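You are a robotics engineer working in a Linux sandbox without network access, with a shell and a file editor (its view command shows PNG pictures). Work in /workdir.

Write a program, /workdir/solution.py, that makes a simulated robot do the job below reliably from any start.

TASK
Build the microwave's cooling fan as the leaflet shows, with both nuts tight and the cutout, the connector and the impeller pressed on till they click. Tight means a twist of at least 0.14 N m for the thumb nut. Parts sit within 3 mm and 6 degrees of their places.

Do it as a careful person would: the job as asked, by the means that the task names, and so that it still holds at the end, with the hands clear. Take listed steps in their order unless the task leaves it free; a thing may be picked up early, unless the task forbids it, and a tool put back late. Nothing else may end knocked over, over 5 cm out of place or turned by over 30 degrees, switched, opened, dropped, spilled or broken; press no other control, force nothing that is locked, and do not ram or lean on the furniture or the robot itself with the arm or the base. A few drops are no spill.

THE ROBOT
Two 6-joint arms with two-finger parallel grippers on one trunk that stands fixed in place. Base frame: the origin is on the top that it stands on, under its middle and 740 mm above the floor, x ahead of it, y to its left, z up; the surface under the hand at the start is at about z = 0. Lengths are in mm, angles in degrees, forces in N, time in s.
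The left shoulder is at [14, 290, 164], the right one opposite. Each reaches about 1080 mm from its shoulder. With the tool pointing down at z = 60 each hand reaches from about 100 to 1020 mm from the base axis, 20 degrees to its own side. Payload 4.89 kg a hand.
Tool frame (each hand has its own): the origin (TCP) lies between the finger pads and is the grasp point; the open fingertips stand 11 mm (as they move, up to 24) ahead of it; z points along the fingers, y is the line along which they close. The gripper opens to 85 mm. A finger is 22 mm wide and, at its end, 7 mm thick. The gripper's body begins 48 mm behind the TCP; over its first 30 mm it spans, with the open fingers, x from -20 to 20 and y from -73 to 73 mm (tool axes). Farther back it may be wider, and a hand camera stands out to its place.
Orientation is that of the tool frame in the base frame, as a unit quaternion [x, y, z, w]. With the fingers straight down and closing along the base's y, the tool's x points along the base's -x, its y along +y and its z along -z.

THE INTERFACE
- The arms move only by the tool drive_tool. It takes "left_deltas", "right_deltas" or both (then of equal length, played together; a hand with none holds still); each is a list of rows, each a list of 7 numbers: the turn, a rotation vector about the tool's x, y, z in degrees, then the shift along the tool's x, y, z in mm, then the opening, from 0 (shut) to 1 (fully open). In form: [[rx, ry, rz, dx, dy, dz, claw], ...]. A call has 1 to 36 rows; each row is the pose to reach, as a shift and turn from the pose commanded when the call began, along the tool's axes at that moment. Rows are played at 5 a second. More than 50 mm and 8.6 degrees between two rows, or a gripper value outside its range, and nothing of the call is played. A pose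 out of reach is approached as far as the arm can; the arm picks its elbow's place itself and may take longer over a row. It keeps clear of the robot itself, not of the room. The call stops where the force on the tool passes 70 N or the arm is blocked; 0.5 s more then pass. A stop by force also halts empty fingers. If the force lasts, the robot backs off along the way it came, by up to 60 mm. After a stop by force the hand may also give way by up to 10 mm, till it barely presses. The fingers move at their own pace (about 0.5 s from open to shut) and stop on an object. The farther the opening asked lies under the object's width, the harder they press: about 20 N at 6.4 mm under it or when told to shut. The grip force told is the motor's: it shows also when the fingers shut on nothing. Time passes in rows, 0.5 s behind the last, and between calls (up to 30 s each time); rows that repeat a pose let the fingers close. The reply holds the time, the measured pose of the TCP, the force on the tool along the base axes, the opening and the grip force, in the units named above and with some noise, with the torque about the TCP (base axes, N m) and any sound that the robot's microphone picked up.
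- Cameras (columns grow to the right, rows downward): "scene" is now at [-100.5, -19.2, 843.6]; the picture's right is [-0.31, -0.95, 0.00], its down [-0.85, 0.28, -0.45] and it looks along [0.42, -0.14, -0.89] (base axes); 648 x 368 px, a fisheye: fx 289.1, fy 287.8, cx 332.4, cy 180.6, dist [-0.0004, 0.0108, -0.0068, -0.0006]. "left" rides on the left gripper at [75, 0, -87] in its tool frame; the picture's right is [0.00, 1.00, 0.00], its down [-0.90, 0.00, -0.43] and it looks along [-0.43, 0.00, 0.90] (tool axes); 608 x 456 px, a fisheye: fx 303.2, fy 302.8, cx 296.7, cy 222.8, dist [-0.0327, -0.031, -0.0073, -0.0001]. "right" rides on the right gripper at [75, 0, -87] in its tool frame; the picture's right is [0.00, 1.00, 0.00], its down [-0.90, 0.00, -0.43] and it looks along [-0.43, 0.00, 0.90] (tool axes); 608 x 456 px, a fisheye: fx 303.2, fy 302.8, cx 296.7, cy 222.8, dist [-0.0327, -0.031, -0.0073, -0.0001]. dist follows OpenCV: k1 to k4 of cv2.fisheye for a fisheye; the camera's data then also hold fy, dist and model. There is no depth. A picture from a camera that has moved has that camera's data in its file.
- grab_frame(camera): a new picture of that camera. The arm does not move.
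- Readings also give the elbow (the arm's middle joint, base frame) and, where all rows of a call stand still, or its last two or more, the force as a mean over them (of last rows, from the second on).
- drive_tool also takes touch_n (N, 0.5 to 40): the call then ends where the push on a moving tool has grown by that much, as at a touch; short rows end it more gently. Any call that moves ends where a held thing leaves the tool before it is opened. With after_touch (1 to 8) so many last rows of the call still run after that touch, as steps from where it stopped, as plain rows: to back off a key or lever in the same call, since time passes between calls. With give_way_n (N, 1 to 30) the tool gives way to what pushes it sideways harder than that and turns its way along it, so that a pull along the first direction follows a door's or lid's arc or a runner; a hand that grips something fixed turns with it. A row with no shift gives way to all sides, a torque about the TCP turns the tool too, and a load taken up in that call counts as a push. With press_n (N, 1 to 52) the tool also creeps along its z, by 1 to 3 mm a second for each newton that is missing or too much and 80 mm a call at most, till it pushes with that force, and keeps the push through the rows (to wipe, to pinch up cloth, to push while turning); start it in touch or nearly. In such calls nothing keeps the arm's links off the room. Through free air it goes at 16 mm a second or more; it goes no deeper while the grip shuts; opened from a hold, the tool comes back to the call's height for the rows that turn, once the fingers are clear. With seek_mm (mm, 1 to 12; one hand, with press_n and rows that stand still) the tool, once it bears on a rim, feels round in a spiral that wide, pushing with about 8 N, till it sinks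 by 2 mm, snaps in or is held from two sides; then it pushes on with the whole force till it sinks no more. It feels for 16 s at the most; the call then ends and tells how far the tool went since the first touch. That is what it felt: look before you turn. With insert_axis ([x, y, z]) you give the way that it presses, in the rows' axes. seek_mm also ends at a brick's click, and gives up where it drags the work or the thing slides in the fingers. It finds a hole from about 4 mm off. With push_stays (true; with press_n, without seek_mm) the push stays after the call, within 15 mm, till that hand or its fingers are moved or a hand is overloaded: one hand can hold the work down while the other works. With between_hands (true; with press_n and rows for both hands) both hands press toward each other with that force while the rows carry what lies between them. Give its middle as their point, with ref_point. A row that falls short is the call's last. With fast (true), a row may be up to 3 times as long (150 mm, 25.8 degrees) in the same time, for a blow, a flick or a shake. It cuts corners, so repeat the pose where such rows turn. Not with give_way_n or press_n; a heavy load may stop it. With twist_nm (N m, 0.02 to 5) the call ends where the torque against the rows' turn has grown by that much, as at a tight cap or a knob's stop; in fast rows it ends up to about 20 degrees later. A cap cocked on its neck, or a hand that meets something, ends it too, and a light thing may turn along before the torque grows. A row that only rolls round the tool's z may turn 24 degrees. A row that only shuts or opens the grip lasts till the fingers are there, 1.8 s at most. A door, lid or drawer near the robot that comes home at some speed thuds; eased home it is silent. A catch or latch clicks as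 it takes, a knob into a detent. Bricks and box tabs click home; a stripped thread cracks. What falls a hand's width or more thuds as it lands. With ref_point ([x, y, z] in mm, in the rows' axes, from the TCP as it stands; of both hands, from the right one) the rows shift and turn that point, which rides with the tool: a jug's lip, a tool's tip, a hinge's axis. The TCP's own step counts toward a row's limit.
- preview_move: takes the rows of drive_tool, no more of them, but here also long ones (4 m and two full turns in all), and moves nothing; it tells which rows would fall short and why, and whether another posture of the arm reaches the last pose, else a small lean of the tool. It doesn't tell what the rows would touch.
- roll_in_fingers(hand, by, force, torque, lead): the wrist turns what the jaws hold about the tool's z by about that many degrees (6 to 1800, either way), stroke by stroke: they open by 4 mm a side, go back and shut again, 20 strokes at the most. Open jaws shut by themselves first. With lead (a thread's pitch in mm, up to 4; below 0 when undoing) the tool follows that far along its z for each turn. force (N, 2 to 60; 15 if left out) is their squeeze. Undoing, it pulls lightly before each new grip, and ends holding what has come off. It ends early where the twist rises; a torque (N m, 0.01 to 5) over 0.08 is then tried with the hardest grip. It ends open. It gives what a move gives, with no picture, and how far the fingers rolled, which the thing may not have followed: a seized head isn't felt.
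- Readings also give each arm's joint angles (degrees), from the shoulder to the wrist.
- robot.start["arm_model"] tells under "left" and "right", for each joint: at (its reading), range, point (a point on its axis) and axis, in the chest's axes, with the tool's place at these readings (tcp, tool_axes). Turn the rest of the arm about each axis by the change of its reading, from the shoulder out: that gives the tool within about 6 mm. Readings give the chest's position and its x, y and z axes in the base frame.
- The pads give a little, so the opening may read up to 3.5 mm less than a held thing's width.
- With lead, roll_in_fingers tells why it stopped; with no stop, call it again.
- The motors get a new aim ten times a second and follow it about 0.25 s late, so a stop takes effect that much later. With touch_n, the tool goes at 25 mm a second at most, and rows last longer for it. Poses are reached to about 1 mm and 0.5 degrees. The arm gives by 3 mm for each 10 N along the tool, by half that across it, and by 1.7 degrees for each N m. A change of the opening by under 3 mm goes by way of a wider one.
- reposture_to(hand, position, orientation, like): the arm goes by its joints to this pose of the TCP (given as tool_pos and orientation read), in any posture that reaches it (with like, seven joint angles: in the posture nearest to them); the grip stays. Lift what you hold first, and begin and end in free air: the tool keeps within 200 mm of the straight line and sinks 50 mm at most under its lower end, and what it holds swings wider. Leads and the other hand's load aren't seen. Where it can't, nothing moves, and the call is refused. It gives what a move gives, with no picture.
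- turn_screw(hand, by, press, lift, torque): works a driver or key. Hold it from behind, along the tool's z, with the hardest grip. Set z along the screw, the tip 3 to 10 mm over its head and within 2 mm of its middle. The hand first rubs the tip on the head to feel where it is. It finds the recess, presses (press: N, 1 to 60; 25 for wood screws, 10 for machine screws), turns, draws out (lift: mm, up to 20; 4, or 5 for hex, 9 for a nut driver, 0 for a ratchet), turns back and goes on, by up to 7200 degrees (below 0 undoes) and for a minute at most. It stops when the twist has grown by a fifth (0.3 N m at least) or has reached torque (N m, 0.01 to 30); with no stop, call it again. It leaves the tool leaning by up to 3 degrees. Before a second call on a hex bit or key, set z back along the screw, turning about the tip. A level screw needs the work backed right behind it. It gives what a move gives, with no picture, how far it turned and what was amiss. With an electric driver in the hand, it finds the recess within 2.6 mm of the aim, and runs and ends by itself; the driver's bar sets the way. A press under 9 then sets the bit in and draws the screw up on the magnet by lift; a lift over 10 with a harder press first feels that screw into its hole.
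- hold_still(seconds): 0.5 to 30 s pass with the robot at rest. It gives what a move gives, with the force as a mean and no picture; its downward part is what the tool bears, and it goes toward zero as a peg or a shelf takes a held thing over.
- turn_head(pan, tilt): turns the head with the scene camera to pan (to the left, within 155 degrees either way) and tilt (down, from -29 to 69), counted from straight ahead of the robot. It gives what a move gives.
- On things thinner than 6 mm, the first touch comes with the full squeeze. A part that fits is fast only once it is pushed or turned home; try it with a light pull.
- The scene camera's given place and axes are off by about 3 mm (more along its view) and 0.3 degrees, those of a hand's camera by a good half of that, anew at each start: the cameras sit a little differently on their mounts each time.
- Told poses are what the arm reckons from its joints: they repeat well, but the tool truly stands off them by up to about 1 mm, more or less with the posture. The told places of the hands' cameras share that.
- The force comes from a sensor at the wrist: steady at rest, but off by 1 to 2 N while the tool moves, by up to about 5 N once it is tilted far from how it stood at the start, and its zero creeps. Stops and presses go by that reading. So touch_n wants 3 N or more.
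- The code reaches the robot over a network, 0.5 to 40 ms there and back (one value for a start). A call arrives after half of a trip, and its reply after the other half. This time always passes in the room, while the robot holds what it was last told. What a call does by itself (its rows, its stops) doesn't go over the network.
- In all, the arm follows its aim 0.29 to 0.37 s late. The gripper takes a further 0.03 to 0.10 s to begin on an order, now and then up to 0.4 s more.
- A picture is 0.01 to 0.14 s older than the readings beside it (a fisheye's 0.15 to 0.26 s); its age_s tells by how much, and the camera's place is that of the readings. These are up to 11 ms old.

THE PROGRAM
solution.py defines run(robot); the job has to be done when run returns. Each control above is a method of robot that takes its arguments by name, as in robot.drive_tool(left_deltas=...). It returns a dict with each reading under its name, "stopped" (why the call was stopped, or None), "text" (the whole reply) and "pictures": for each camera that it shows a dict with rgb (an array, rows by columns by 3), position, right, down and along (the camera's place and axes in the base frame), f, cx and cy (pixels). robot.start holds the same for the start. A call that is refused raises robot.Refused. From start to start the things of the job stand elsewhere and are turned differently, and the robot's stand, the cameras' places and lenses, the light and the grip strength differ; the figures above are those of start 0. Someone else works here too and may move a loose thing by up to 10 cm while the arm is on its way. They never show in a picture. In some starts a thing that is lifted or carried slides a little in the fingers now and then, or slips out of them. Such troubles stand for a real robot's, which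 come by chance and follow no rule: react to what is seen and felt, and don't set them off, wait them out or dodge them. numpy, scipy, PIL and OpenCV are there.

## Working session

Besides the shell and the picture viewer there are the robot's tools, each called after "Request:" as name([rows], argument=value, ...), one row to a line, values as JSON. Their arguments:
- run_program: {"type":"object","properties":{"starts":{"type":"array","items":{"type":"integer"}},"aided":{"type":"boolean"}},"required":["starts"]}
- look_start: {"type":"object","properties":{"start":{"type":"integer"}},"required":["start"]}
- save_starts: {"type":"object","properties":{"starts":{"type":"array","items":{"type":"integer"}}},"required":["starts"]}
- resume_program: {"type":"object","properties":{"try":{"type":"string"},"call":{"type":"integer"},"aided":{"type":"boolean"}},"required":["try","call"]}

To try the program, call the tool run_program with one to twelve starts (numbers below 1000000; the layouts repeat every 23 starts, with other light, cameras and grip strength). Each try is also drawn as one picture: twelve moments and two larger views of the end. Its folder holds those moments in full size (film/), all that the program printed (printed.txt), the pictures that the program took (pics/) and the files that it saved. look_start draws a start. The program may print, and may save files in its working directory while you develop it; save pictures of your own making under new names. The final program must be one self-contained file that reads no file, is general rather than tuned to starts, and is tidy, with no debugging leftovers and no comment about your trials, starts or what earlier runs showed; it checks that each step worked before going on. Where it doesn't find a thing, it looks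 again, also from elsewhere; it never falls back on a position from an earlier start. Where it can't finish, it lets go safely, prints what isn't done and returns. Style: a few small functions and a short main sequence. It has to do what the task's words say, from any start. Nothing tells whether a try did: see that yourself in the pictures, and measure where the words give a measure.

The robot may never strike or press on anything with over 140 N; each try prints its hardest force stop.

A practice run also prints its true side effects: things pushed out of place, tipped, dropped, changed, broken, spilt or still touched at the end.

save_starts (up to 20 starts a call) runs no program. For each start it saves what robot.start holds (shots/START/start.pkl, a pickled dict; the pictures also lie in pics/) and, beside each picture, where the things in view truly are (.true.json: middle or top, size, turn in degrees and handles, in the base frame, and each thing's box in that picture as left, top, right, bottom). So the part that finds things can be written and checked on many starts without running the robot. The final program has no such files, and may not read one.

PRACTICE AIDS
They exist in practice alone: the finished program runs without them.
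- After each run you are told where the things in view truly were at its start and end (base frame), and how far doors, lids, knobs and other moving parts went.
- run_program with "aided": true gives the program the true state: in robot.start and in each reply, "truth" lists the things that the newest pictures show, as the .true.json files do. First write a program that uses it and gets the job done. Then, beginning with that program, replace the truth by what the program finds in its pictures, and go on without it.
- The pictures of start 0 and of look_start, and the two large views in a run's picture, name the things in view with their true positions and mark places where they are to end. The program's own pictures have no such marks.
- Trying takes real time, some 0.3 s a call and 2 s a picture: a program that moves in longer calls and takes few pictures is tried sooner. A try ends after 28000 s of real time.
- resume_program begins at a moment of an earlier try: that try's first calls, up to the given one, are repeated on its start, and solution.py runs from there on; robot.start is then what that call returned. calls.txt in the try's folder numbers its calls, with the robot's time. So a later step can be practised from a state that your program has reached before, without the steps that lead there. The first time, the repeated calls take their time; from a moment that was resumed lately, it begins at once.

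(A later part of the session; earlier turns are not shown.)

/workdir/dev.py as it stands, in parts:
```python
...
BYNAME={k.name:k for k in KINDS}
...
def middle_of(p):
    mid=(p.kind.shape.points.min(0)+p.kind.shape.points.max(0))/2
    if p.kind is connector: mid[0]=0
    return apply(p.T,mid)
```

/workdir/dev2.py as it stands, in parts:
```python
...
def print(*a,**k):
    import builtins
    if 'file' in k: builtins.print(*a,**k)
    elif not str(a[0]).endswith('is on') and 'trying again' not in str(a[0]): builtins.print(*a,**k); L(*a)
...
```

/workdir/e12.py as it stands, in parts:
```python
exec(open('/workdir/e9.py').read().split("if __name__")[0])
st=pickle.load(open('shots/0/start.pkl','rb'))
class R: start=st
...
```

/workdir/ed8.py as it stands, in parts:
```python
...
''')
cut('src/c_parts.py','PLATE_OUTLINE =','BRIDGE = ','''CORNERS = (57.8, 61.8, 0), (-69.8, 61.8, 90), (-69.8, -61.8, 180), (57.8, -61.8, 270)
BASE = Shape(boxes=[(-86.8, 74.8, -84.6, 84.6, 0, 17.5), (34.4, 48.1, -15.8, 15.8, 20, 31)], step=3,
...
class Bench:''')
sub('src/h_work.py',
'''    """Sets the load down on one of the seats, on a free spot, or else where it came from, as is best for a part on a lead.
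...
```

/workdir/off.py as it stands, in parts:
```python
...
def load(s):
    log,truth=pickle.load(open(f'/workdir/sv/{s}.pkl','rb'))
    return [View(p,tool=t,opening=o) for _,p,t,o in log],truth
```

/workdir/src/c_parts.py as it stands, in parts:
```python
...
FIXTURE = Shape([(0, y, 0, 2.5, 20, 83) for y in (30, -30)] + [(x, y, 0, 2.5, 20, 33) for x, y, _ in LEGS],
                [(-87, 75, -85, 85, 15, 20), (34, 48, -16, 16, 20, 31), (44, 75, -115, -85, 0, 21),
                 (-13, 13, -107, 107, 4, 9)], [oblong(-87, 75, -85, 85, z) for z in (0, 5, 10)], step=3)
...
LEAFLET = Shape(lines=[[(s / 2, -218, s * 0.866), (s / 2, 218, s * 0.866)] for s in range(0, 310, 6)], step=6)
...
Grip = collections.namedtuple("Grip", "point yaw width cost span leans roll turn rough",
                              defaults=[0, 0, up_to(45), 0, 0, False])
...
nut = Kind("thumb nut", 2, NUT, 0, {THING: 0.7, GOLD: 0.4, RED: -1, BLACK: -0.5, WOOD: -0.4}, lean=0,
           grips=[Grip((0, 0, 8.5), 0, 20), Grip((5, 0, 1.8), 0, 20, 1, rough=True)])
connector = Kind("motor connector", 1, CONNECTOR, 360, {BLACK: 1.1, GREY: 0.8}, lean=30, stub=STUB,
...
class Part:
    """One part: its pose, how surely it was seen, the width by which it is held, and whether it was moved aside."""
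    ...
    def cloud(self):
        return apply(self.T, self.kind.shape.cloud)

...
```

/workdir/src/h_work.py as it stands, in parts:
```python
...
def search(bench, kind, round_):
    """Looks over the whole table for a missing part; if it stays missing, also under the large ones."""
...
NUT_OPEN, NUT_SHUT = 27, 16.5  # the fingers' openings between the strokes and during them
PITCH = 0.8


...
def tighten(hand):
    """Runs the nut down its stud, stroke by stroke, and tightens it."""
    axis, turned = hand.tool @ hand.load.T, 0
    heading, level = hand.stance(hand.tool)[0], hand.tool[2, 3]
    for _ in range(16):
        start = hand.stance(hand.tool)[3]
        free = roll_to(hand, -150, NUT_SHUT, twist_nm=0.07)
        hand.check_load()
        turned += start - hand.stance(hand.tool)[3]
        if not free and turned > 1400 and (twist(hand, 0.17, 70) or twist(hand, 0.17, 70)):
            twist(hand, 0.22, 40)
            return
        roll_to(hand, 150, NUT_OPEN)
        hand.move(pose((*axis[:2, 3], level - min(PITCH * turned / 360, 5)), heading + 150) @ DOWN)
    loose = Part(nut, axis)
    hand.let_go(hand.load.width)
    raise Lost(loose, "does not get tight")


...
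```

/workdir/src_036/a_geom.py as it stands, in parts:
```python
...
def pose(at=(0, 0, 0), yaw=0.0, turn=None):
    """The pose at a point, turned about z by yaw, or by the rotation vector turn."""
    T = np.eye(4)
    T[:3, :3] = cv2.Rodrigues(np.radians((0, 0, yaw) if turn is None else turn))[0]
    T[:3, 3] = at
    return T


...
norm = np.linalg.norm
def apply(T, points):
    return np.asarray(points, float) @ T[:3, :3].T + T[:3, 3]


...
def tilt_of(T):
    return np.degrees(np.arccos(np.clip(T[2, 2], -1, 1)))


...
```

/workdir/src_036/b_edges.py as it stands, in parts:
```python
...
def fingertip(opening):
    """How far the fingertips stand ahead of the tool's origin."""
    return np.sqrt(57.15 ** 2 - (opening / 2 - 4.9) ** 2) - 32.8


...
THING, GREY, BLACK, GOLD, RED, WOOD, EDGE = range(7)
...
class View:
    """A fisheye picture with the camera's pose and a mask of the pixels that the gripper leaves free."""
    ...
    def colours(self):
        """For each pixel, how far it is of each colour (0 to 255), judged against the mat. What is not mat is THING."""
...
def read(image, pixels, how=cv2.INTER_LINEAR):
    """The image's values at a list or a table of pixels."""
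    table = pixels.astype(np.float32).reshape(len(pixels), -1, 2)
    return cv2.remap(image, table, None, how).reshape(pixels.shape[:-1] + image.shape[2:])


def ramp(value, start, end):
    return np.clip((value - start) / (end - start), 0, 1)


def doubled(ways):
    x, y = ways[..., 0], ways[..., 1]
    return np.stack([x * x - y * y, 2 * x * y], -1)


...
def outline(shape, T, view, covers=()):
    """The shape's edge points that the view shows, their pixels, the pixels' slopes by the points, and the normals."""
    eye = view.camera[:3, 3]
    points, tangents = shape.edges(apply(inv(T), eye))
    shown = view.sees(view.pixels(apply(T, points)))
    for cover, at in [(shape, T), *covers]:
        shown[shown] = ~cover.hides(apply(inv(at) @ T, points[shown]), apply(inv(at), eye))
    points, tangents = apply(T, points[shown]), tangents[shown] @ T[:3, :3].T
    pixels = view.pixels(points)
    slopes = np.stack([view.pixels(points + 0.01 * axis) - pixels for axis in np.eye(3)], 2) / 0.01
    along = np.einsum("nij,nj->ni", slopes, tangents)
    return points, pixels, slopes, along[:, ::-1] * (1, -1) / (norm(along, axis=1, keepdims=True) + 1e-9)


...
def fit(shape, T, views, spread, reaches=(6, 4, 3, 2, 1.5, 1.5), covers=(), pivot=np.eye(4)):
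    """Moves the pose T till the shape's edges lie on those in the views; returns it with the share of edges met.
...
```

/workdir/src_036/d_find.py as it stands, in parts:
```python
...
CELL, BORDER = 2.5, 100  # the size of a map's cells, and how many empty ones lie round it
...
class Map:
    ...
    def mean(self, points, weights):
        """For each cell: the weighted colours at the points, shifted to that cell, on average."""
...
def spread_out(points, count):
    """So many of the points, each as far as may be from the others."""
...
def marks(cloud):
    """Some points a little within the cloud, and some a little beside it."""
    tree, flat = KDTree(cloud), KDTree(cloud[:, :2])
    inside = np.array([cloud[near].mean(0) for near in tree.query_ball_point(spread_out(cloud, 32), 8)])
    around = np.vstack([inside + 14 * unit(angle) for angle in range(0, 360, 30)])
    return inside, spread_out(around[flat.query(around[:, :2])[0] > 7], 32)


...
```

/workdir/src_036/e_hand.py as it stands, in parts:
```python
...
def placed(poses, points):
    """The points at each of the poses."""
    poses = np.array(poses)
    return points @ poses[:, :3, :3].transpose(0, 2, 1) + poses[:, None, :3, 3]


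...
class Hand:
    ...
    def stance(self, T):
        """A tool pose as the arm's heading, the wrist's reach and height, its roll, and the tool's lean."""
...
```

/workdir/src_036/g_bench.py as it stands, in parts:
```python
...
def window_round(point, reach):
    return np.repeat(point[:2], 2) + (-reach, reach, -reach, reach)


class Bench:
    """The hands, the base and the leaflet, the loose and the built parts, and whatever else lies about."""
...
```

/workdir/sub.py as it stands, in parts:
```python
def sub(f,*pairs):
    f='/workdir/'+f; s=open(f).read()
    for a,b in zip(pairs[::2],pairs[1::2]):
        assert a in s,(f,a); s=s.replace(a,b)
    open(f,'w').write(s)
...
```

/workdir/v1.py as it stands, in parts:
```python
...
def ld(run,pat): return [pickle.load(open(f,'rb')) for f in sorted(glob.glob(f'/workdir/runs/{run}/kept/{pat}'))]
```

```bash
cd /workdir && cat > e36.py <<'E'
import glob,re,numpy as np,sys
for r in sys.argv[1:]:
    o=r+': ';kind=None
    for l in open(f'runs/{r}/log.txt'):
        m=re.search(r'plan \S+ (\w+)',l)
        if m and m.group(1)!='none': kind=m.group(1);first=True
        m=re.search(r'sight d \[(.*?)\] \[(.*?)\] sh (\S+) .*true-est \[(.*?)\] tilt (\d+)',l)
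        if m and first:
            first=False; d=np.array(m.group(1).split(),float); te=np.array(m.group(4).split(),float)
            o+=f'{kind[:3]}{d[2]-te[2]:.0f}'+(f't{m.group(5)}' if int(m.group(5))>3 else '')+' '
        if 'INJECT' in l: o+='inj'
        if 'slipped' in l: o+=f'[{kind}] '
    print(o)
E
python3 e36.py 027_start11 027_start23 028_start21 030_start21 030_start11 031_start103 032_start94 032_start96 035_start96 032_start99 036_start134 038_start117 038_start123 036_start115 036_start126 | cut -c1-220; grep -h "shut" runs/03[568]_start*/log.txt | awk '{print $4}' | awk '$1>19.5&&$1<22' | sort -n | uniq -c | head -20
```

```text
027_start11: [impeller] [bearing] [bearing] bea1 bro0 nyl-1 nyl-0 sta-1 rot0 nyl-0 nyl0 bea-1t180 bro-1 thu0 thu-0 mot-4t46 mot-2t85 mot-0t90 
027_start23: bea-0 bro0 nyl-2t4 nyl-0 sta-0 rot0 nyl-0 nyl-1 bea-0 bro-0 [thumb] thu0 [thumb] thu0 mot-0 the-0 imp2 fan0 
028_start21: bea0 bro-0 nyl0 nyl-0 sta-0 [rotor] rot1 nyl0 nyl-1 bea-0 bro-0 thu0 [thumb] thu-0 mot-1 
030_start21: bri0 bus0 spa-1 spa0 sta-0 rot-1 spa-0 spa-0 bri-0 bus-1 nut0 nut0 con-0 cut-0 imp0 shr7t4 
030_start11: bri-2t31 bri0 bus-0 spa-0 spa-0 sta0 sta-0 rot0 spa-1 spa0 bri0 bus-0 nut-0 [nut] nut-0 con-1 cut-0 imp3 shr12t9 
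031_start103: bri0 bus0 spa0 spa0 sta-1 rot0 spa-1 spa-0 bri-0 bus-0 nut-0 nut-0 con-0 [cutout] cut-0 imp-0 shr7t10 
032_start94: bri0 bus-0 spa0 spa-0 sta0 rot0 spa-1 spa0 [bridge] bri0 bus0 nut0 nut-0 con-0 cut0 imp-0 shr1 
032_start96: bri0 bus-0 spa-0 spa-0 sta-1 [rotor] 
035_start96: bri1 bri0 bus-0 spa-0 spa-0 sta-0 rot0 spa0 spa0 bri-0 bus-0 [nut] nut-0 [nut] nut-0 con-1 cut0 imp0 shr0 
032_start99: bri-0 bus-1 spa0 spa-1 sta-0 rot-0 spa0 spa-1 bri-0 bus-1 [nut] nut3 nut0 con-0 cut-0 imp1 shr2 
036_start134: bri0 bus-0 spa-1 spa0 sta5 [rotor] 
038_start117: bri0 bus-0 inj[spacer] spa-1 spa-0 sta-1 rot0 spa-0 spa-0 bri-2 inj[bush] bus-1t180 inj[nut] nut0 nut-0 con-0 cut0 [impeller] imp-1 [shroud] shr-5t12 
038_start123: bri-0 inj[bush] bus-0t179 spa-0 inj[spacer] spa-0 sta2 inj[rotor] [rotor] rot0 spa0 spa-1 bri-1 bus0 nut-0 [nut] [nut] nut-0 con-1 cut0 imp-0 
036_start115: bri0 bus-1 spa-1 spa-0 sta-0 rot0 spa-0 spa-1 bri0 bus-0 nut0 nut-0 con-1 cut-0 imp0 shr1 
036_start126: bri-1t29 bri0 bus-1 spa-0 spa0 sta-1 rot1 spa-0 spa0 bri-0 bus-1 nut-0 nut0 con-0 cut-0 imp0 shr-0 shr0 
      3 19.8
      6 19.9
      8 20.0
      1 20.1
      7 20.3
      4 20.4
      7 20.5
     11 20.7
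     23 20.8
     10 20.9
      1 21.1
      1 21.3
```

```bash
cd /workdir && python3 - <<'E'
from sub import *
sub('src/c_parts.py','Grip((0, 0, 8.5), 0, 20), Grip','Grip((0, 0, 4), 0, 20), Grip')
sub('src/h_work.py','''PITCH = 0.8
''','''NUT_LEVEL = 84.5  # the fingertips' height during the strokes, just clear of the upper bush
''','''    heading, level = hand.stance(hand.tool)[0], hand.tool[2, 3]
''','''    heading = hand.stance(hand.tool)[0]
''','level - min(PITCH * turned / 360, 5))','NUT_LEVEL + fingertip(hand.load.width))')
E
ls runs/03[568]_start*/kept/*onbase* runs/030_start*/kept/*onbase* | sed 's/runs.//; s/.kept//; s/_onbase.pkl//' | tr '\n' ' '; ls runs/038_start149/kept | head -5
cat > e37.py <<'E'
exec(open('/workdir/v1.py').read())
def case(run,n):
    srcs,name,B,Lf,built,loose,tr=pickle.load(open(f'runs/{run}/kept/{n:04d}_onbase.pkl','rb'))
    cals=[s for c in ld(run,'*_cal.pkl') for s in c[0]]
    olds=[min(cals,key=lambda c:norm(c[2]-s[2])+norm(np.array(c[0]['position'])-s[0]['position'])+1000*abs(c[0]['f']-s[0]['f'])) for s in srcs]
    return srcs,olds,name,B,Lf,built,loose,tr
if __name__=='__main__':
    rows=[]
    for a in sys.argv[1:]:
        run,n=a.split('/'); srcs,olds,name,B,Lf,built,loose,tr=case(run,int(n))
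        print(a,name,[(o[2]-s[2])[:3,3].round(1) for o,s in zip(olds,srcs)])
        rows.append(np.hstack([cv2.resize(s[0]['rgb'][20:400,90:520],None,fx=.75,fy=.75) for s in srcs]))
    cv2.imwrite('v/w.png',np.vstack(rows)[:,:,::-1])
E
python3 e37.py 038_start149/121 038_start149/847 038_start136/352 038_start123/339
```

```text
030_start27/0192 030_start27/0213 030_start28/0103 030_start28/0309 030_start35/0232 030_start35/0512 030_start68/0370 035_start107/0601 035_start107/0682 035_start107/0774 035_start109/0298 035_start109/0349 035_start109/0428 035_start109/0506 035_start109/0585 035_start109/0663 035_start114/0315 035_start96/0189 036_start126/0658 036_start131/0176 038_start117/0750 038_start119/0174 038_start123/0293 038_start123/0339 038_start123/0407 038_start123/0541 038_start136/0352 038_start136/0402 038_start136/0481 038_start136/0559 038_start136/0638 038_start136/0716 038_start136/0795 038_start143/0151 038_start149/0121 038_start149/0847 0038_survey.pkl
0051_cal.pkl
0064_cal.pkl
0064_stock.pkl
0073_seen.pkl
038_start149/121 bearing bridge [array([-2. , -1.2, -0.1]), array([-2.8, -2.4,  0.4]), array([-2.5, -0.7, -0.4]), array([-2.8, -2. ,  0.9])]
038_start149/847 impeller [array([-2.7, -0.4,  0.2]), array([-2.5, -2.5,  0.1]), array([-2.7, -0.7, -0.1]), array([-2.5, -2.7, -0.1])]
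038_start136/352 bearing bridge [array([ 0.4, -2.2,  1.5]), array([ 1.3, -2.7,  0. ]), array([ 1.3, -3.2, -0.2]), array([ 1.4, -2.2, -0.2])]
038_start123/339 rotor [array([-0.8,  1.8, -0.9]), array([-1.3,  0.7,  1.2]), array([-2. ,  1. , -1.1]), array([-2.5,  1.2,  0.5])]
```

View /workdir/v/w.png

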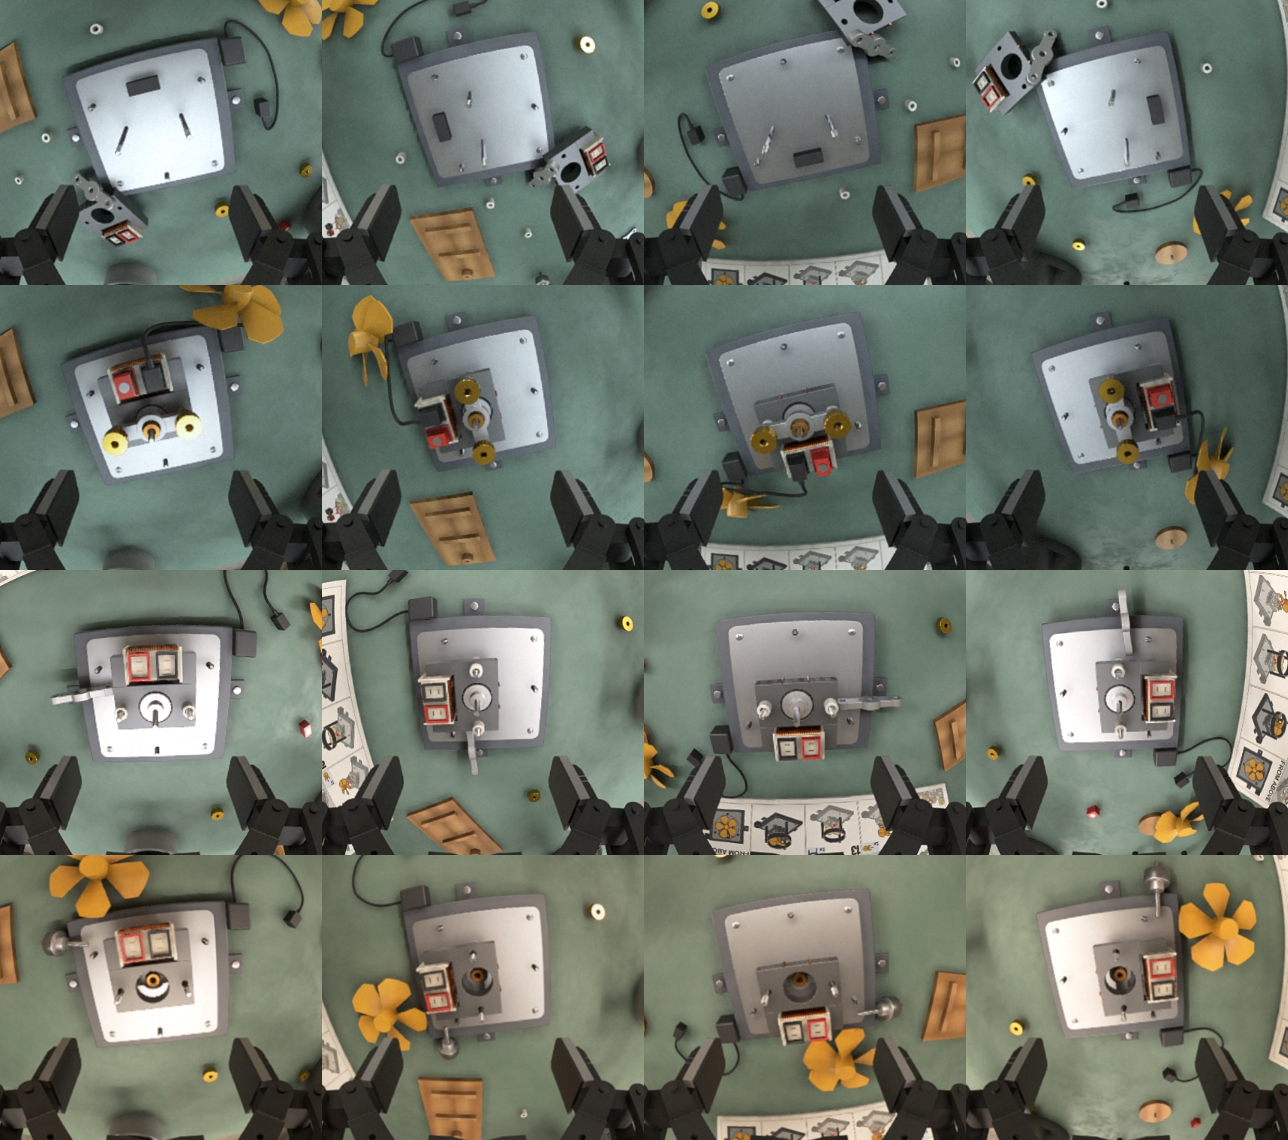

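```bash
cd /workdir && cat > e38.py <<'E'
exec(open('/workdir/e37.py').read().split("if __name__")[0])
cv2.setNumThreads(1)
def changes(view, old):
    pixels = np.stack(np.mgrid[:view.free.shape[0], :view.free.shape[1]][::-1], -1)
    eye, rays = view.camera[:3, 3], view.rays(pixels)
    before = read(old.image, old.pixels(eye + rays * (15 - eye[2]) / np.minimum(rays[..., 2:], -0.1)))
    change = np.log(view.image + 8) - np.log(before + 8)
    change -= np.median(change[view.free > 0], 0)
    return ramp(norm(change, axis=2), 0.15, 0.3) * view.colours[..., THING] / 255
if __name__=='__main__':
    rows=[]
    for a in sys.argv[1:]:
        run,n=a.split('/'); srcs,olds,name,B,Lf,built,loose,tr=case(run,int(n))
        ims=[]
        for s,o in zip(srcs,olds):
            v=V(s); old=View(o[0],s[1],o[2],o[3]); c=changes(v,old)
            ims.append(cv2.resize(((v.image*.45)+c[...,None]*(140,0,140)).clip(0,255).astype(np.uint8)[20:400,90:520],None,fx=.75,fy=.75))
        rows.append(np.hstack(ims))
    cv2.imwrite('v/w.png',np.vstack(rows)[:,:,::-1])
E
OMP_NUM_THREADS=1 python3 e38.py 038_start149/121 038_start149/847 038_start136/352 038_start123/339
```

```text
(no output)
```

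View /workdir/v/w.png

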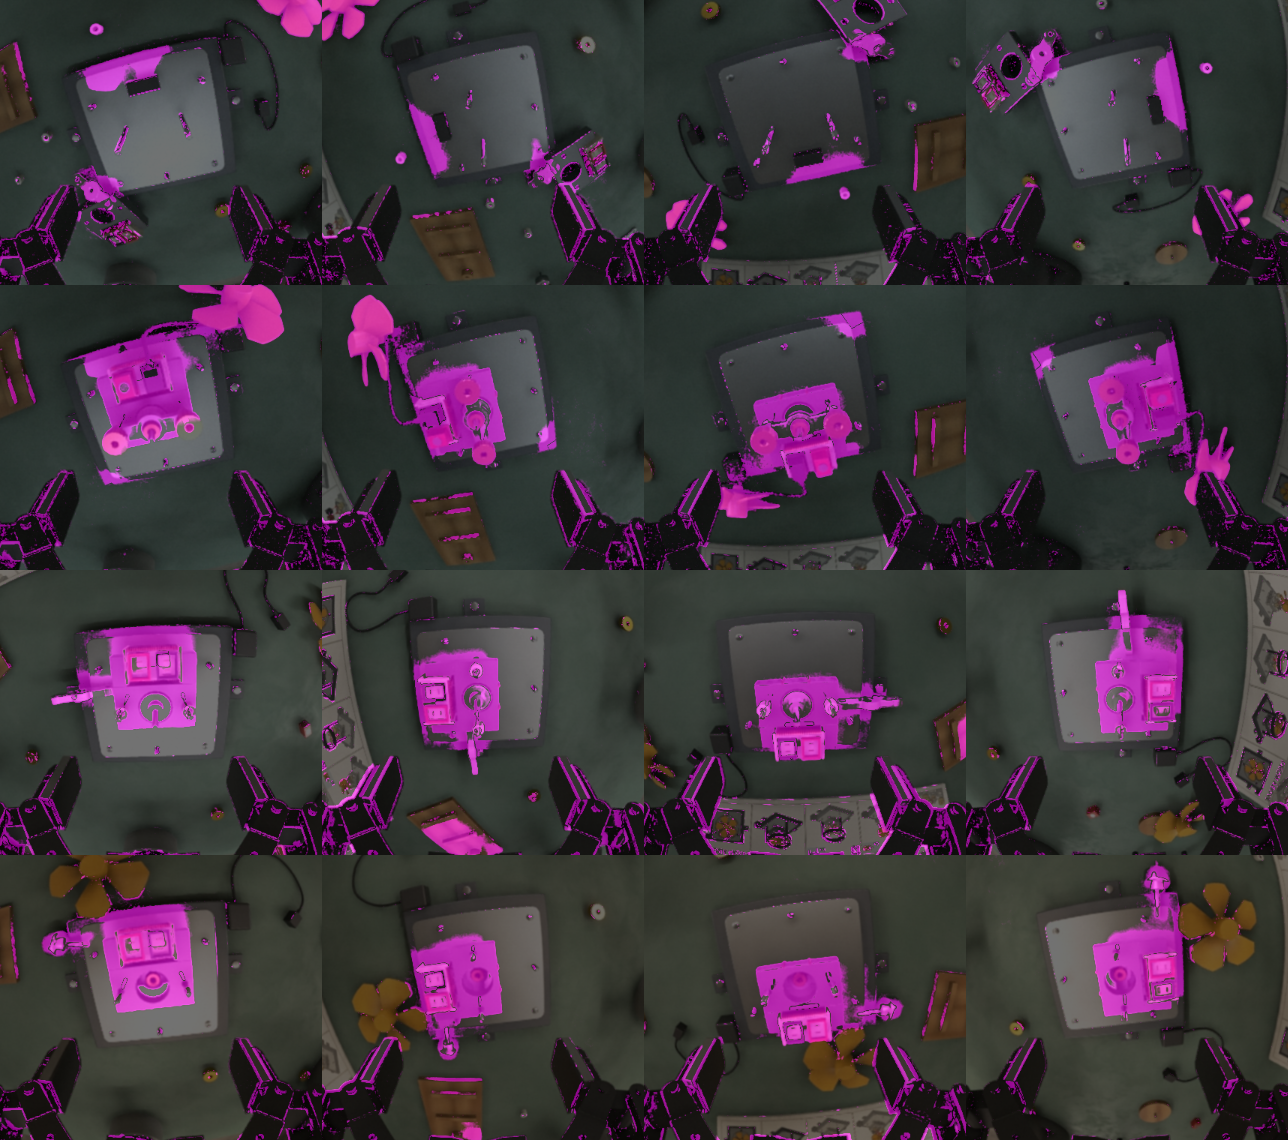

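```bash
cd /workdir && cat > e39.py <<'E'
exec(open('/workdir/e38.py').read().split("if __name__=='__main__':\n    rows")[0])
st=pickle.load(open('shots/0/start.pkl','rb'))
class R: start=st
def tumbled(kind, chart, earlier, solid):
    shape, chance = kind.shape, np.random.default_rng(0)
    grid = np.stack([chart.grid + (0, 0, z) for z in np.arange(0, 130, CELL)], 2)
    changed = seen = 0
    for view, mask, old in zip(chart.views, chart.masks, earlier):
        pixels = view.pixels(grid)
        changed, seen = changed + read(changes(view, old) * mask, pixels), seen + read(mask, pixels)
    volume = np.pad(changed / np.maximum(seen, 2), 1)
    def cells(points): return tuple(np.moveaxis((np.rint((points - grid[0, 0, 0]) / CELL) + 1).astype(int).clip(0, np.array(volume.shape) - 1), -1, 0))
    blocked = np.zeros(volume.shape); blocked[cells(solid)] = 1; blocked[..., 0] = 1
    inside = marks(shape.cloud)[0] - shape.middle
    around = shape.cloud[chance.integers(len(shape.cloud), size=600)] + Rotation.random(600, chance).apply((7, 0, 0))
    around = spread_out(around[KDTree(shape.cloud).query(around)[0] > 4.5], 48) - shape.middle
    full = volume - blocked
    def merit(turns, places):
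        M = turns.as_matrix().transpose(0, 2, 1)
        return full[cells(inside @ M + places[:, None])].mean(1) - W * volume[cells(around @ M + places[:, None])].mean(1)
    odds = volume[1:-1, 1:-1, 1:-1].ravel() ** 6
    N = 30000
    turns = Rotation.random(N, chance)
    places = chance.choice(grid.reshape(-1, 3), N, p=odds / odds.sum()) - np.einsum('nij,nj->ni', turns.as_matrix(), chance.choice(inside, N))
    keep = merit(turns, places).argsort()[-600:]
    turns, places = turns[keep], places[keep]; merits = merit(turns, places)
    for scale in np.geomspace(1, 0.2, 80):
        t, p = Rotation.from_rotvec(chance.normal(0, 0.25 * scale, places.shape)) * turns, places + chance.normal(0, 3 * scale, places.shape)
        m = merit(t, p); b = m > merits
        turns[b], places[b], merits[b] = t[b], p[b], m[b]
    return [(merits[k], pose(places[k], turn=turns[k].as_rotvec(degrees=True)) @ pose(-shape.middle)) for k in merits.argsort()[::-1]]
W=float(os.environ.get('W',.7))
def prep(a):
    run,n=a.split('/'); srcs,olds,name,B,Lf,built,loose,tr=case(run,int(n))
    b=Bench(R); b.base,b.leaflet=B,Lf; b.fixed=[apply(B,FIXTURE.cloud),apply(Lf,LEAFLET.cloud)]
    b.built,b.loose=[[Part(BYNAME[n],T) for n,T in l] for l in (built,loose)]
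    views=[V(s) for s in srcs]; earlier=[View(o[0],s[1],o[2],o[3]) for s,o in zip(srcs,olds)]
    ts=[t for t in tr if t['name']==name and norm(np.array(t['centre'][:2])-B[:2,3])<190 and all(norm(middle_of(p)-t['centre'])>6 for p in b.built+b.loose if p.kind.name==name)]
    return b,BYNAME[name],views,earlier,ts
if __name__=='__main__':
  for a in sys.argv[1:]:
    b,kind,views,earlier,ts=prep(a); t0=time.time()
    chart=b.chart(views,window_round(b.base[:3,3],170))
    g=np.mgrid[-84:73:2,-82:83:2,0:17:2].reshape(3,-1).T
    G=tumbled(kind,chart,earlier,apply(b.base,g)); t1=time.time()
    covers=[(p.kind.shape,p.T) for p in b.built+b.loose if p.kind.large]
    res=[];tried=[]
    for m,T in G:
        c=apply(T,kind.shape.middle)
        if sum(norm(c-x)<20 for x in tried)>=15 or len(tried)>=60: continue
        tried.append(c)
        T2,sh=fit(kind.shape,T,views,(4,4,4,12,12,12),(9,6,4,3,2,1.5,1.5),covers,pivot=pose(kind.shape.middle)); res.append((sh,m,Part(kind,T2)))
    res.sort(key=lambda r:-r[0]); out=[]
    for sh,m,p in res:
        if all(norm(p.middle-q.middle)>20 for *_,q in out): out.append((sh,m,p))
    print(a,kind.name.split()[-1],'TRUE',[(t['centre'],t['tilt']) for t in ts],'|',' '.join(f'{sh:.2f}/{m:.2f} {middle_of(p).round()} t{tilt_of(p.T):.0f};' for sh,m,p in out[:3]).replace('. ',' ').replace('  ',' '),'%.0f+%.0fs'%(t1-t0,time.time()-t1),flush=True)
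E
(OMP_NUM_THREADS=1 timeout 550 python3 e39.py 038_start149/121 038_start149/847 038_start136/352 038_start123/339 038_start143/151 038_start117/750 038_start119/174 036_start131/176 > o1.txt 2>&1 & OMP_NUM_THREADS=1 timeout 550 python3 e39.py 035_start107/601 035_start109/298 035_start114/315 035_start96/189 030_start28/103 030_start28/309 030_start35/232 030_start35/512 030_start68/370 > o2.txt 2>&1; wait); cut -c1-230 o1.txt o2.txt | head -40
```

```text
038_start149/121 bridge TRUE [([230.0, -27.0, 27.0], 134)] | 0.40/0.66 [230 -39 39.] t82; 0.34/0.59 [232 -50 59.] t73; 0.31/0.58 [223 -28 20.] t83; 2+12s
038_start149/847 impeller TRUE [([392.0, -228.0, 37.0], 39)] | 0.64/0.43 [ 391 -227  37.] t39; 0.28/0.37 [ 383 -216  58.] t126; 0.26/0.37 [ 375 -236  53.] t42; 1+9s
038_start136/352 bridge TRUE [([304.0, 58.0, 30.0], 90)] | 0.59/0.54 [304 55 33.] t87; 0.48/0.62 [358 -20 33.] t93; 0.47/0.53 [303 77 29.] t95; 1+13s
038_start123/339 rotor TRUE [([347.0, 23.0, 21.0], 68)] | 0.27/0.41 [348 -14 48.] t143; 0.26/0.48 [347  5 27.] t145; 0.25/0.35 [341 -8 67.] t45; 1+10s
038_start143/151 spacer TRUE [([196.0, -72.0, 6.0], 90)] | 0.34/0.45 [ 292 -156  60.] t104; 0.34/0.38 [328 -59 20.] t43; 0.33/0.44 [292 -86 55.] t163; 1+4s
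038_start117/750 shroud TRUE [] | 0.18/0.24 [390 107 81.] t112; 0.18/0.22 [418 113 58.] t89; 0.17/0.22 [432 71 79.] t129; 1+14s
038_start119/174 bush TRUE [] | 0.25/0.63 [ 366 -104  22.] t63; 0.20/0.77 [360 -84 30.] t22; 1+1s
036_start131/176 spacer TRUE [([252.0, -113.0, 26.0], 0)] | 0.43/0.78 [ 255 -114  30.] t65; 2+1s
035_start107/601 nut TRUE [([290.0, -142.0, 27.0], 49)] | 0.56/0.68 [ 289 -143  30.] t136; 0.51/0.64 [ 362 -188  21.] t87; 0.34/0.69 [ 360 -212  33.] t44; 1+7s
035_start109/298 bridge TRUE [([263.0, -105.0, 32.0], 64)] | 0.56/0.62 [ 261 -111  35.] t81; 0.48/0.70 [ 357 -118  37.] t92; 0.45/0.65 [ 363 -141  31.] t101; 1+11s
035_start114/315 bush TRUE [([308.0, -109.0, 65.0], 136)] | 0.31/0.67 [ 363 -142  20.] t105; 0.27/0.70 [ 363 -115  27.] t65; 0.26/0.75 [362 -88 27.] t102; 1+4s
035_start96/189 bridge TRUE [([295.0, -120.0, 24.0], 0)] | 0.41/0.42 [ 298 -119  21.] t27; 0.38/0.47 [363 -98 27.] t78; 0.35/0.55 [367 -76 16.] t120; 1+16s
030_start28/103 bridge TRUE [([323.0, -112.0, 34.0], 16)] | 0.72/0.53 [ 324 -112  34.] t16; 0.56/0.40 [385 14 13.] t57; 0.36/0.53 [ 347 -109  43.] t80; 2+13s
030_start28/309 spacer TRUE [([276.0, -62.0, 26.0], 0)] | 0.58/0.77 [342 28  4.] t81; 0.55/0.80 [400 43  9.] t52; 0.43/0.77 [ 364 -140  18.] t128; 1+4s
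030_start35/232 rotor TRUE [([295.0, -220.0, 60.0], 0)] | 0.24/0.44 [ 361 -229  22.] t131; 0.23/0.39 [ 361 -190  21.] t122; 0.20/0.42 [ 358 -210  29.] t109; 1+8s
030_start35/512 connector TRUE [([336.0, -231.0, 73.0], 0)] | 0.46/0.61 [ 361 -229  25.] t82; 0.38/0.59 [ 361 -204  28.] t88; 0.30/0.63 [ 359 -230  47.] t157; 1+5s
030_start68/370 nut TRUE [([295.0, -90.0, 88.0], 0)] | 0.44/0.52 [ 368 -150  15.] t88; 0.42/0.73 [363 -88 22.] t90; 0.29/0.60 [332 -70 28.] t88; 1+7s
```

```bash
cd /workdir && cat > e40.py <<'E'
exec(open('/workdir/e39.py').read().split("if __name__=='__main__':\n  for a")[0])
SIG=eval(os.environ.get('SIG','(4,2.5,1.5)')); WE=float(os.environ.get('WE',1.5))
def outlines(shape, poses, eye):
    """Edge points and tangents at many poses"""
    M=poses[:,:3,:3].transpose(0,2,1); P=shape.few@M+poses[:,None,:3,3]; D=shape.fewt@M
    if len(shape.ax):
        C=shape.ax[:,:3]@M+poses[:,None,:3,3]; A=np.broadcast_to(poses[:,None,:3,2],C.shape); S=np.cross(A,C-eye); S*=shape.ax[:,3:]/norm(S,axis=2,keepdims=True)
        P=np.hstack([P,C+S]); D=np.hstack([D,A])
    return P,D
def tumbled(kind, chart, earlier, solid):
    shape, chance = kind.shape, np.random.default_rng(0)
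    step=len(shape.points)//60+1; shape.few,shape.fewt=shape.points[::step],shape.tangents[::step]
    shape.ax=np.array([(x,y,z,s*r) for x,y,_,r,z0,z1 in shape.tubes for z in np.arange(z0+step*shape.step/4,z1,step*shape.step/2) for s in (1,-1)])
    grid = np.stack([chart.grid + (0, 0, z) for z in np.arange(0, 130, CELL)], 2)
    changed = seen = 0; grains=[]
    for view, mask, old in zip(chart.views, chart.masks, earlier):
        pixels = view.pixels(grid); ch=(changes(view, old) * mask).astype(np.float32)
        changed, seen = changed + read(ch, pixels), seen + read(mask, pixels)
        grains.append((view.grain*cv2.dilate(ch,np.ones((5,5)))[...,None]).astype(np.float32))
    volume = np.pad(changed / np.maximum(seen, 2), 1)
    def cells(points): return tuple(np.moveaxis((np.rint((points - grid[0, 0, 0]) / CELL) + 1).astype(int).clip(0, np.array(volume.shape) - 1), -1, 0))
    blocked = np.zeros(volume.shape); blocked[cells(solid)] = 1; blocked[..., 0] = 1
    inside = marks(shape.cloud)[0]
    full = volume - blocked
    def merit(poses,G=None):
        m=full[cells(placed(poses,inside))].mean(1)
        if G:
            for view,g in zip(chart.views,G):
                P,D=outlines(shape,poses,view.camera[:3,3]); px=view.pixels(P); al=view.pixels(P+.1*D)-px; al/=norm(al,axis=2,keepdims=True)+1e-9
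                m=m-WE*(read(g,px)*doubled(al)).sum(2).mean(1)
        return m
    def P4(turns,places):
        T=np.tile(np.eye(4),(len(places),1,1)); T[:,:3,:3]=turns.as_matrix(); T[:,:3,3]=places-turns.apply(shape.middle); return T
    odds = volume[1:-1, 1:-1, 1:-1].ravel() ** 4
    N = 30000
    turns = Rotation.random(N, chance)
    places = chance.choice(grid.reshape(-1, 3), N, p=odds / odds.sum()) - turns.apply(chance.choice(inside, N)-shape.middle)
    keep = merit(P4(turns, places)).argsort()[-3000:]; turns, places = turns[keep], places[keep]
    for sig,cnt,its in zip(SIG,(500,150,60),(12,40,40)):
        G=[cv2.GaussianBlur(g,(0,0),sig) for g in grains]; merits = merit(P4(turns, places),G)
        for _ in range(its):
            sc=chance.uniform(.1,1,(len(places),1))*sig/4
            t, p = Rotation.from_rotvec(chance.normal(0, 0.3*sc, places.shape)) * turns, places + chance.normal(0, 3*sc, places.shape)
            m = merit(P4(t, p),G); b = m > merits
            turns[b], places[b], merits[b] = t[b], p[b], m[b]
        keep=merits.argsort()[::-1][:cnt]; turns, places, merits = turns[keep], places[keep], merits[keep]
    return list(zip(merits,P4(turns,places)))
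if __name__=='__main__':
  for a in sys.argv[1:]:
    b,kind,views,earlier,ts=prep(a); t0=time.time()
    chart=b.chart(views,window_round(b.base[:3,3],170))
    g=np.mgrid[-84:73:2,-82:83:2,0:17:2].reshape(3,-1).T
    G=tumbled(kind,chart,earlier,apply(b.base,g)); t1=time.time()
    covers=[(p.kind.shape,p.T) for p in b.built+b.loose if p.kind.large]
    res=[]
    for m,T in G[:int(os.environ.get('NF',25))]:
        T2,sh=fit(kind.shape,T,views,(4,4,4,12,12,12),(6,4,3,2,1.5,1.5),covers,pivot=pose(kind.shape.middle)); res.append((sh,m,Part(kind,T2)))
    res.sort(key=lambda r:-r[0]); out=[]
    for sh,m,p in res:
        if all(norm(p.middle-q.middle)>20 for *_,q in out): out.append((sh,m,p))
    print(a,kind.name.split()[-1],'TRUE',[(t['centre'],t['tilt']) for t in ts],'|',' '.join(f'{sh:.2f}/{m:.2f} {middle_of(p).round()} t{tilt_of(p.T):.0f};' for sh,m,p in out[:3]).replace('. ',' ').replace('  ',' '),'%.0f+%.0fs'%(t1-t0,time.time()-t1),flush=True)
E
cat > r40.sh <<'E'
(OMP_NUM_THREADS=1 timeout 550 python3 ${P:-e40.py} 038_start149/121 038_start149/847 038_start136/352 038_start123/339 038_start143/151 038_start119/174 036_start131/176 > o1.txt 2>&1 & OMP_NUM_THREADS=1 timeout 550 python3 ${P:-e40.py} 035_start107/601 035_start109/298 035_start114/315 030_start28/103 030_start28/309 030_start35/232 030_start68/370 > o2.txt 2>&1; wait); cut -c1-230 o1.txt o2.txt | sed 's/\.0//g; s/_start/_/' | head -40; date
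E
bash r40.sh
```

```text
038_149/121 bridge TRUE [([230, -27, 27], 134)] | 0.41/2.20 [363 -93 27.] t101; 0.39/2.21 [ 362 -122  27.] t101; 5+5s
038_149/847 impeller TRUE [([392, -228, 37], 39)] | 0.63/2.13 [ 392 -226  36.] t38; 5+4s
038_136/352 bridge TRUE [([304, 58, 30], 90)] | 0.57/1.98 [304 57 30.] t88; 0.45/21 [303 51 50.] t94; 5+5s
038_123/339 rotor TRUE [([347, 23, 21], 68)] | 0.34/1.38 [339 -6 48.] t138; 0.31/1.40 [345  5 25.] t141; 8+2s
038_143/151 spacer TRUE [([196, -72, 6], 90)] | 0.32/0.78 [ 290 -154  56.] t177; 0.28/0.77 [332 -61 23.] t18; 4+1s
038_119/174 bush TRUE [] | 0.26/1.33 [363 -92 21.] t90; 5+1s
036_131/176 spacer TRUE [([252, -113, 26], 0)] | 0.80/2.75 [ 251 -113  26.] t2; 4+1s
035_107/601 nut TRUE [([290, -142, 27], 49)] | 0.57/2.89 [ 289 -140  24.] t7; 5+3s
035_109/298 bridge TRUE [([263, -105, 32], 64)] | 0.51/25 [ 259 -120  41.] t80; 5+5s
035_114/315 bush TRUE [([308, -109, 65], 136)] | 0.34/1.37 [355 -72 16.] t91; 0.29/1.17 [365 -91 25.] t90; 0.28/1.17 [ 364 -129  23.] t19; 6+2s
030_28/103 bridge TRUE [([323, -112, 34], 16)] | 0.72/2.97 [ 324 -112  34.] t16; 5+5s
030_28/309 spacer TRUE [([276, -62, 26], 0)] | 0.46/2.52 [364 27 11.] t129; 4+1s
030_35/232 rotor TRUE [([295, -220, 60], 0)] | 0.24/15 [ 362 -191  26.] t100; 0.21/12 [ 361 -222  33.] t63; 0.21/12 [371 -55 12.] t111; 7+3s
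030_68/370 nut TRUE [([295, -90, 88], 0)] | 0.42/1.51 [363 -88 22.] t90; 0.39/1.49 [ 362 -148  25.] t90; 4+2s
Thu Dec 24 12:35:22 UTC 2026
```

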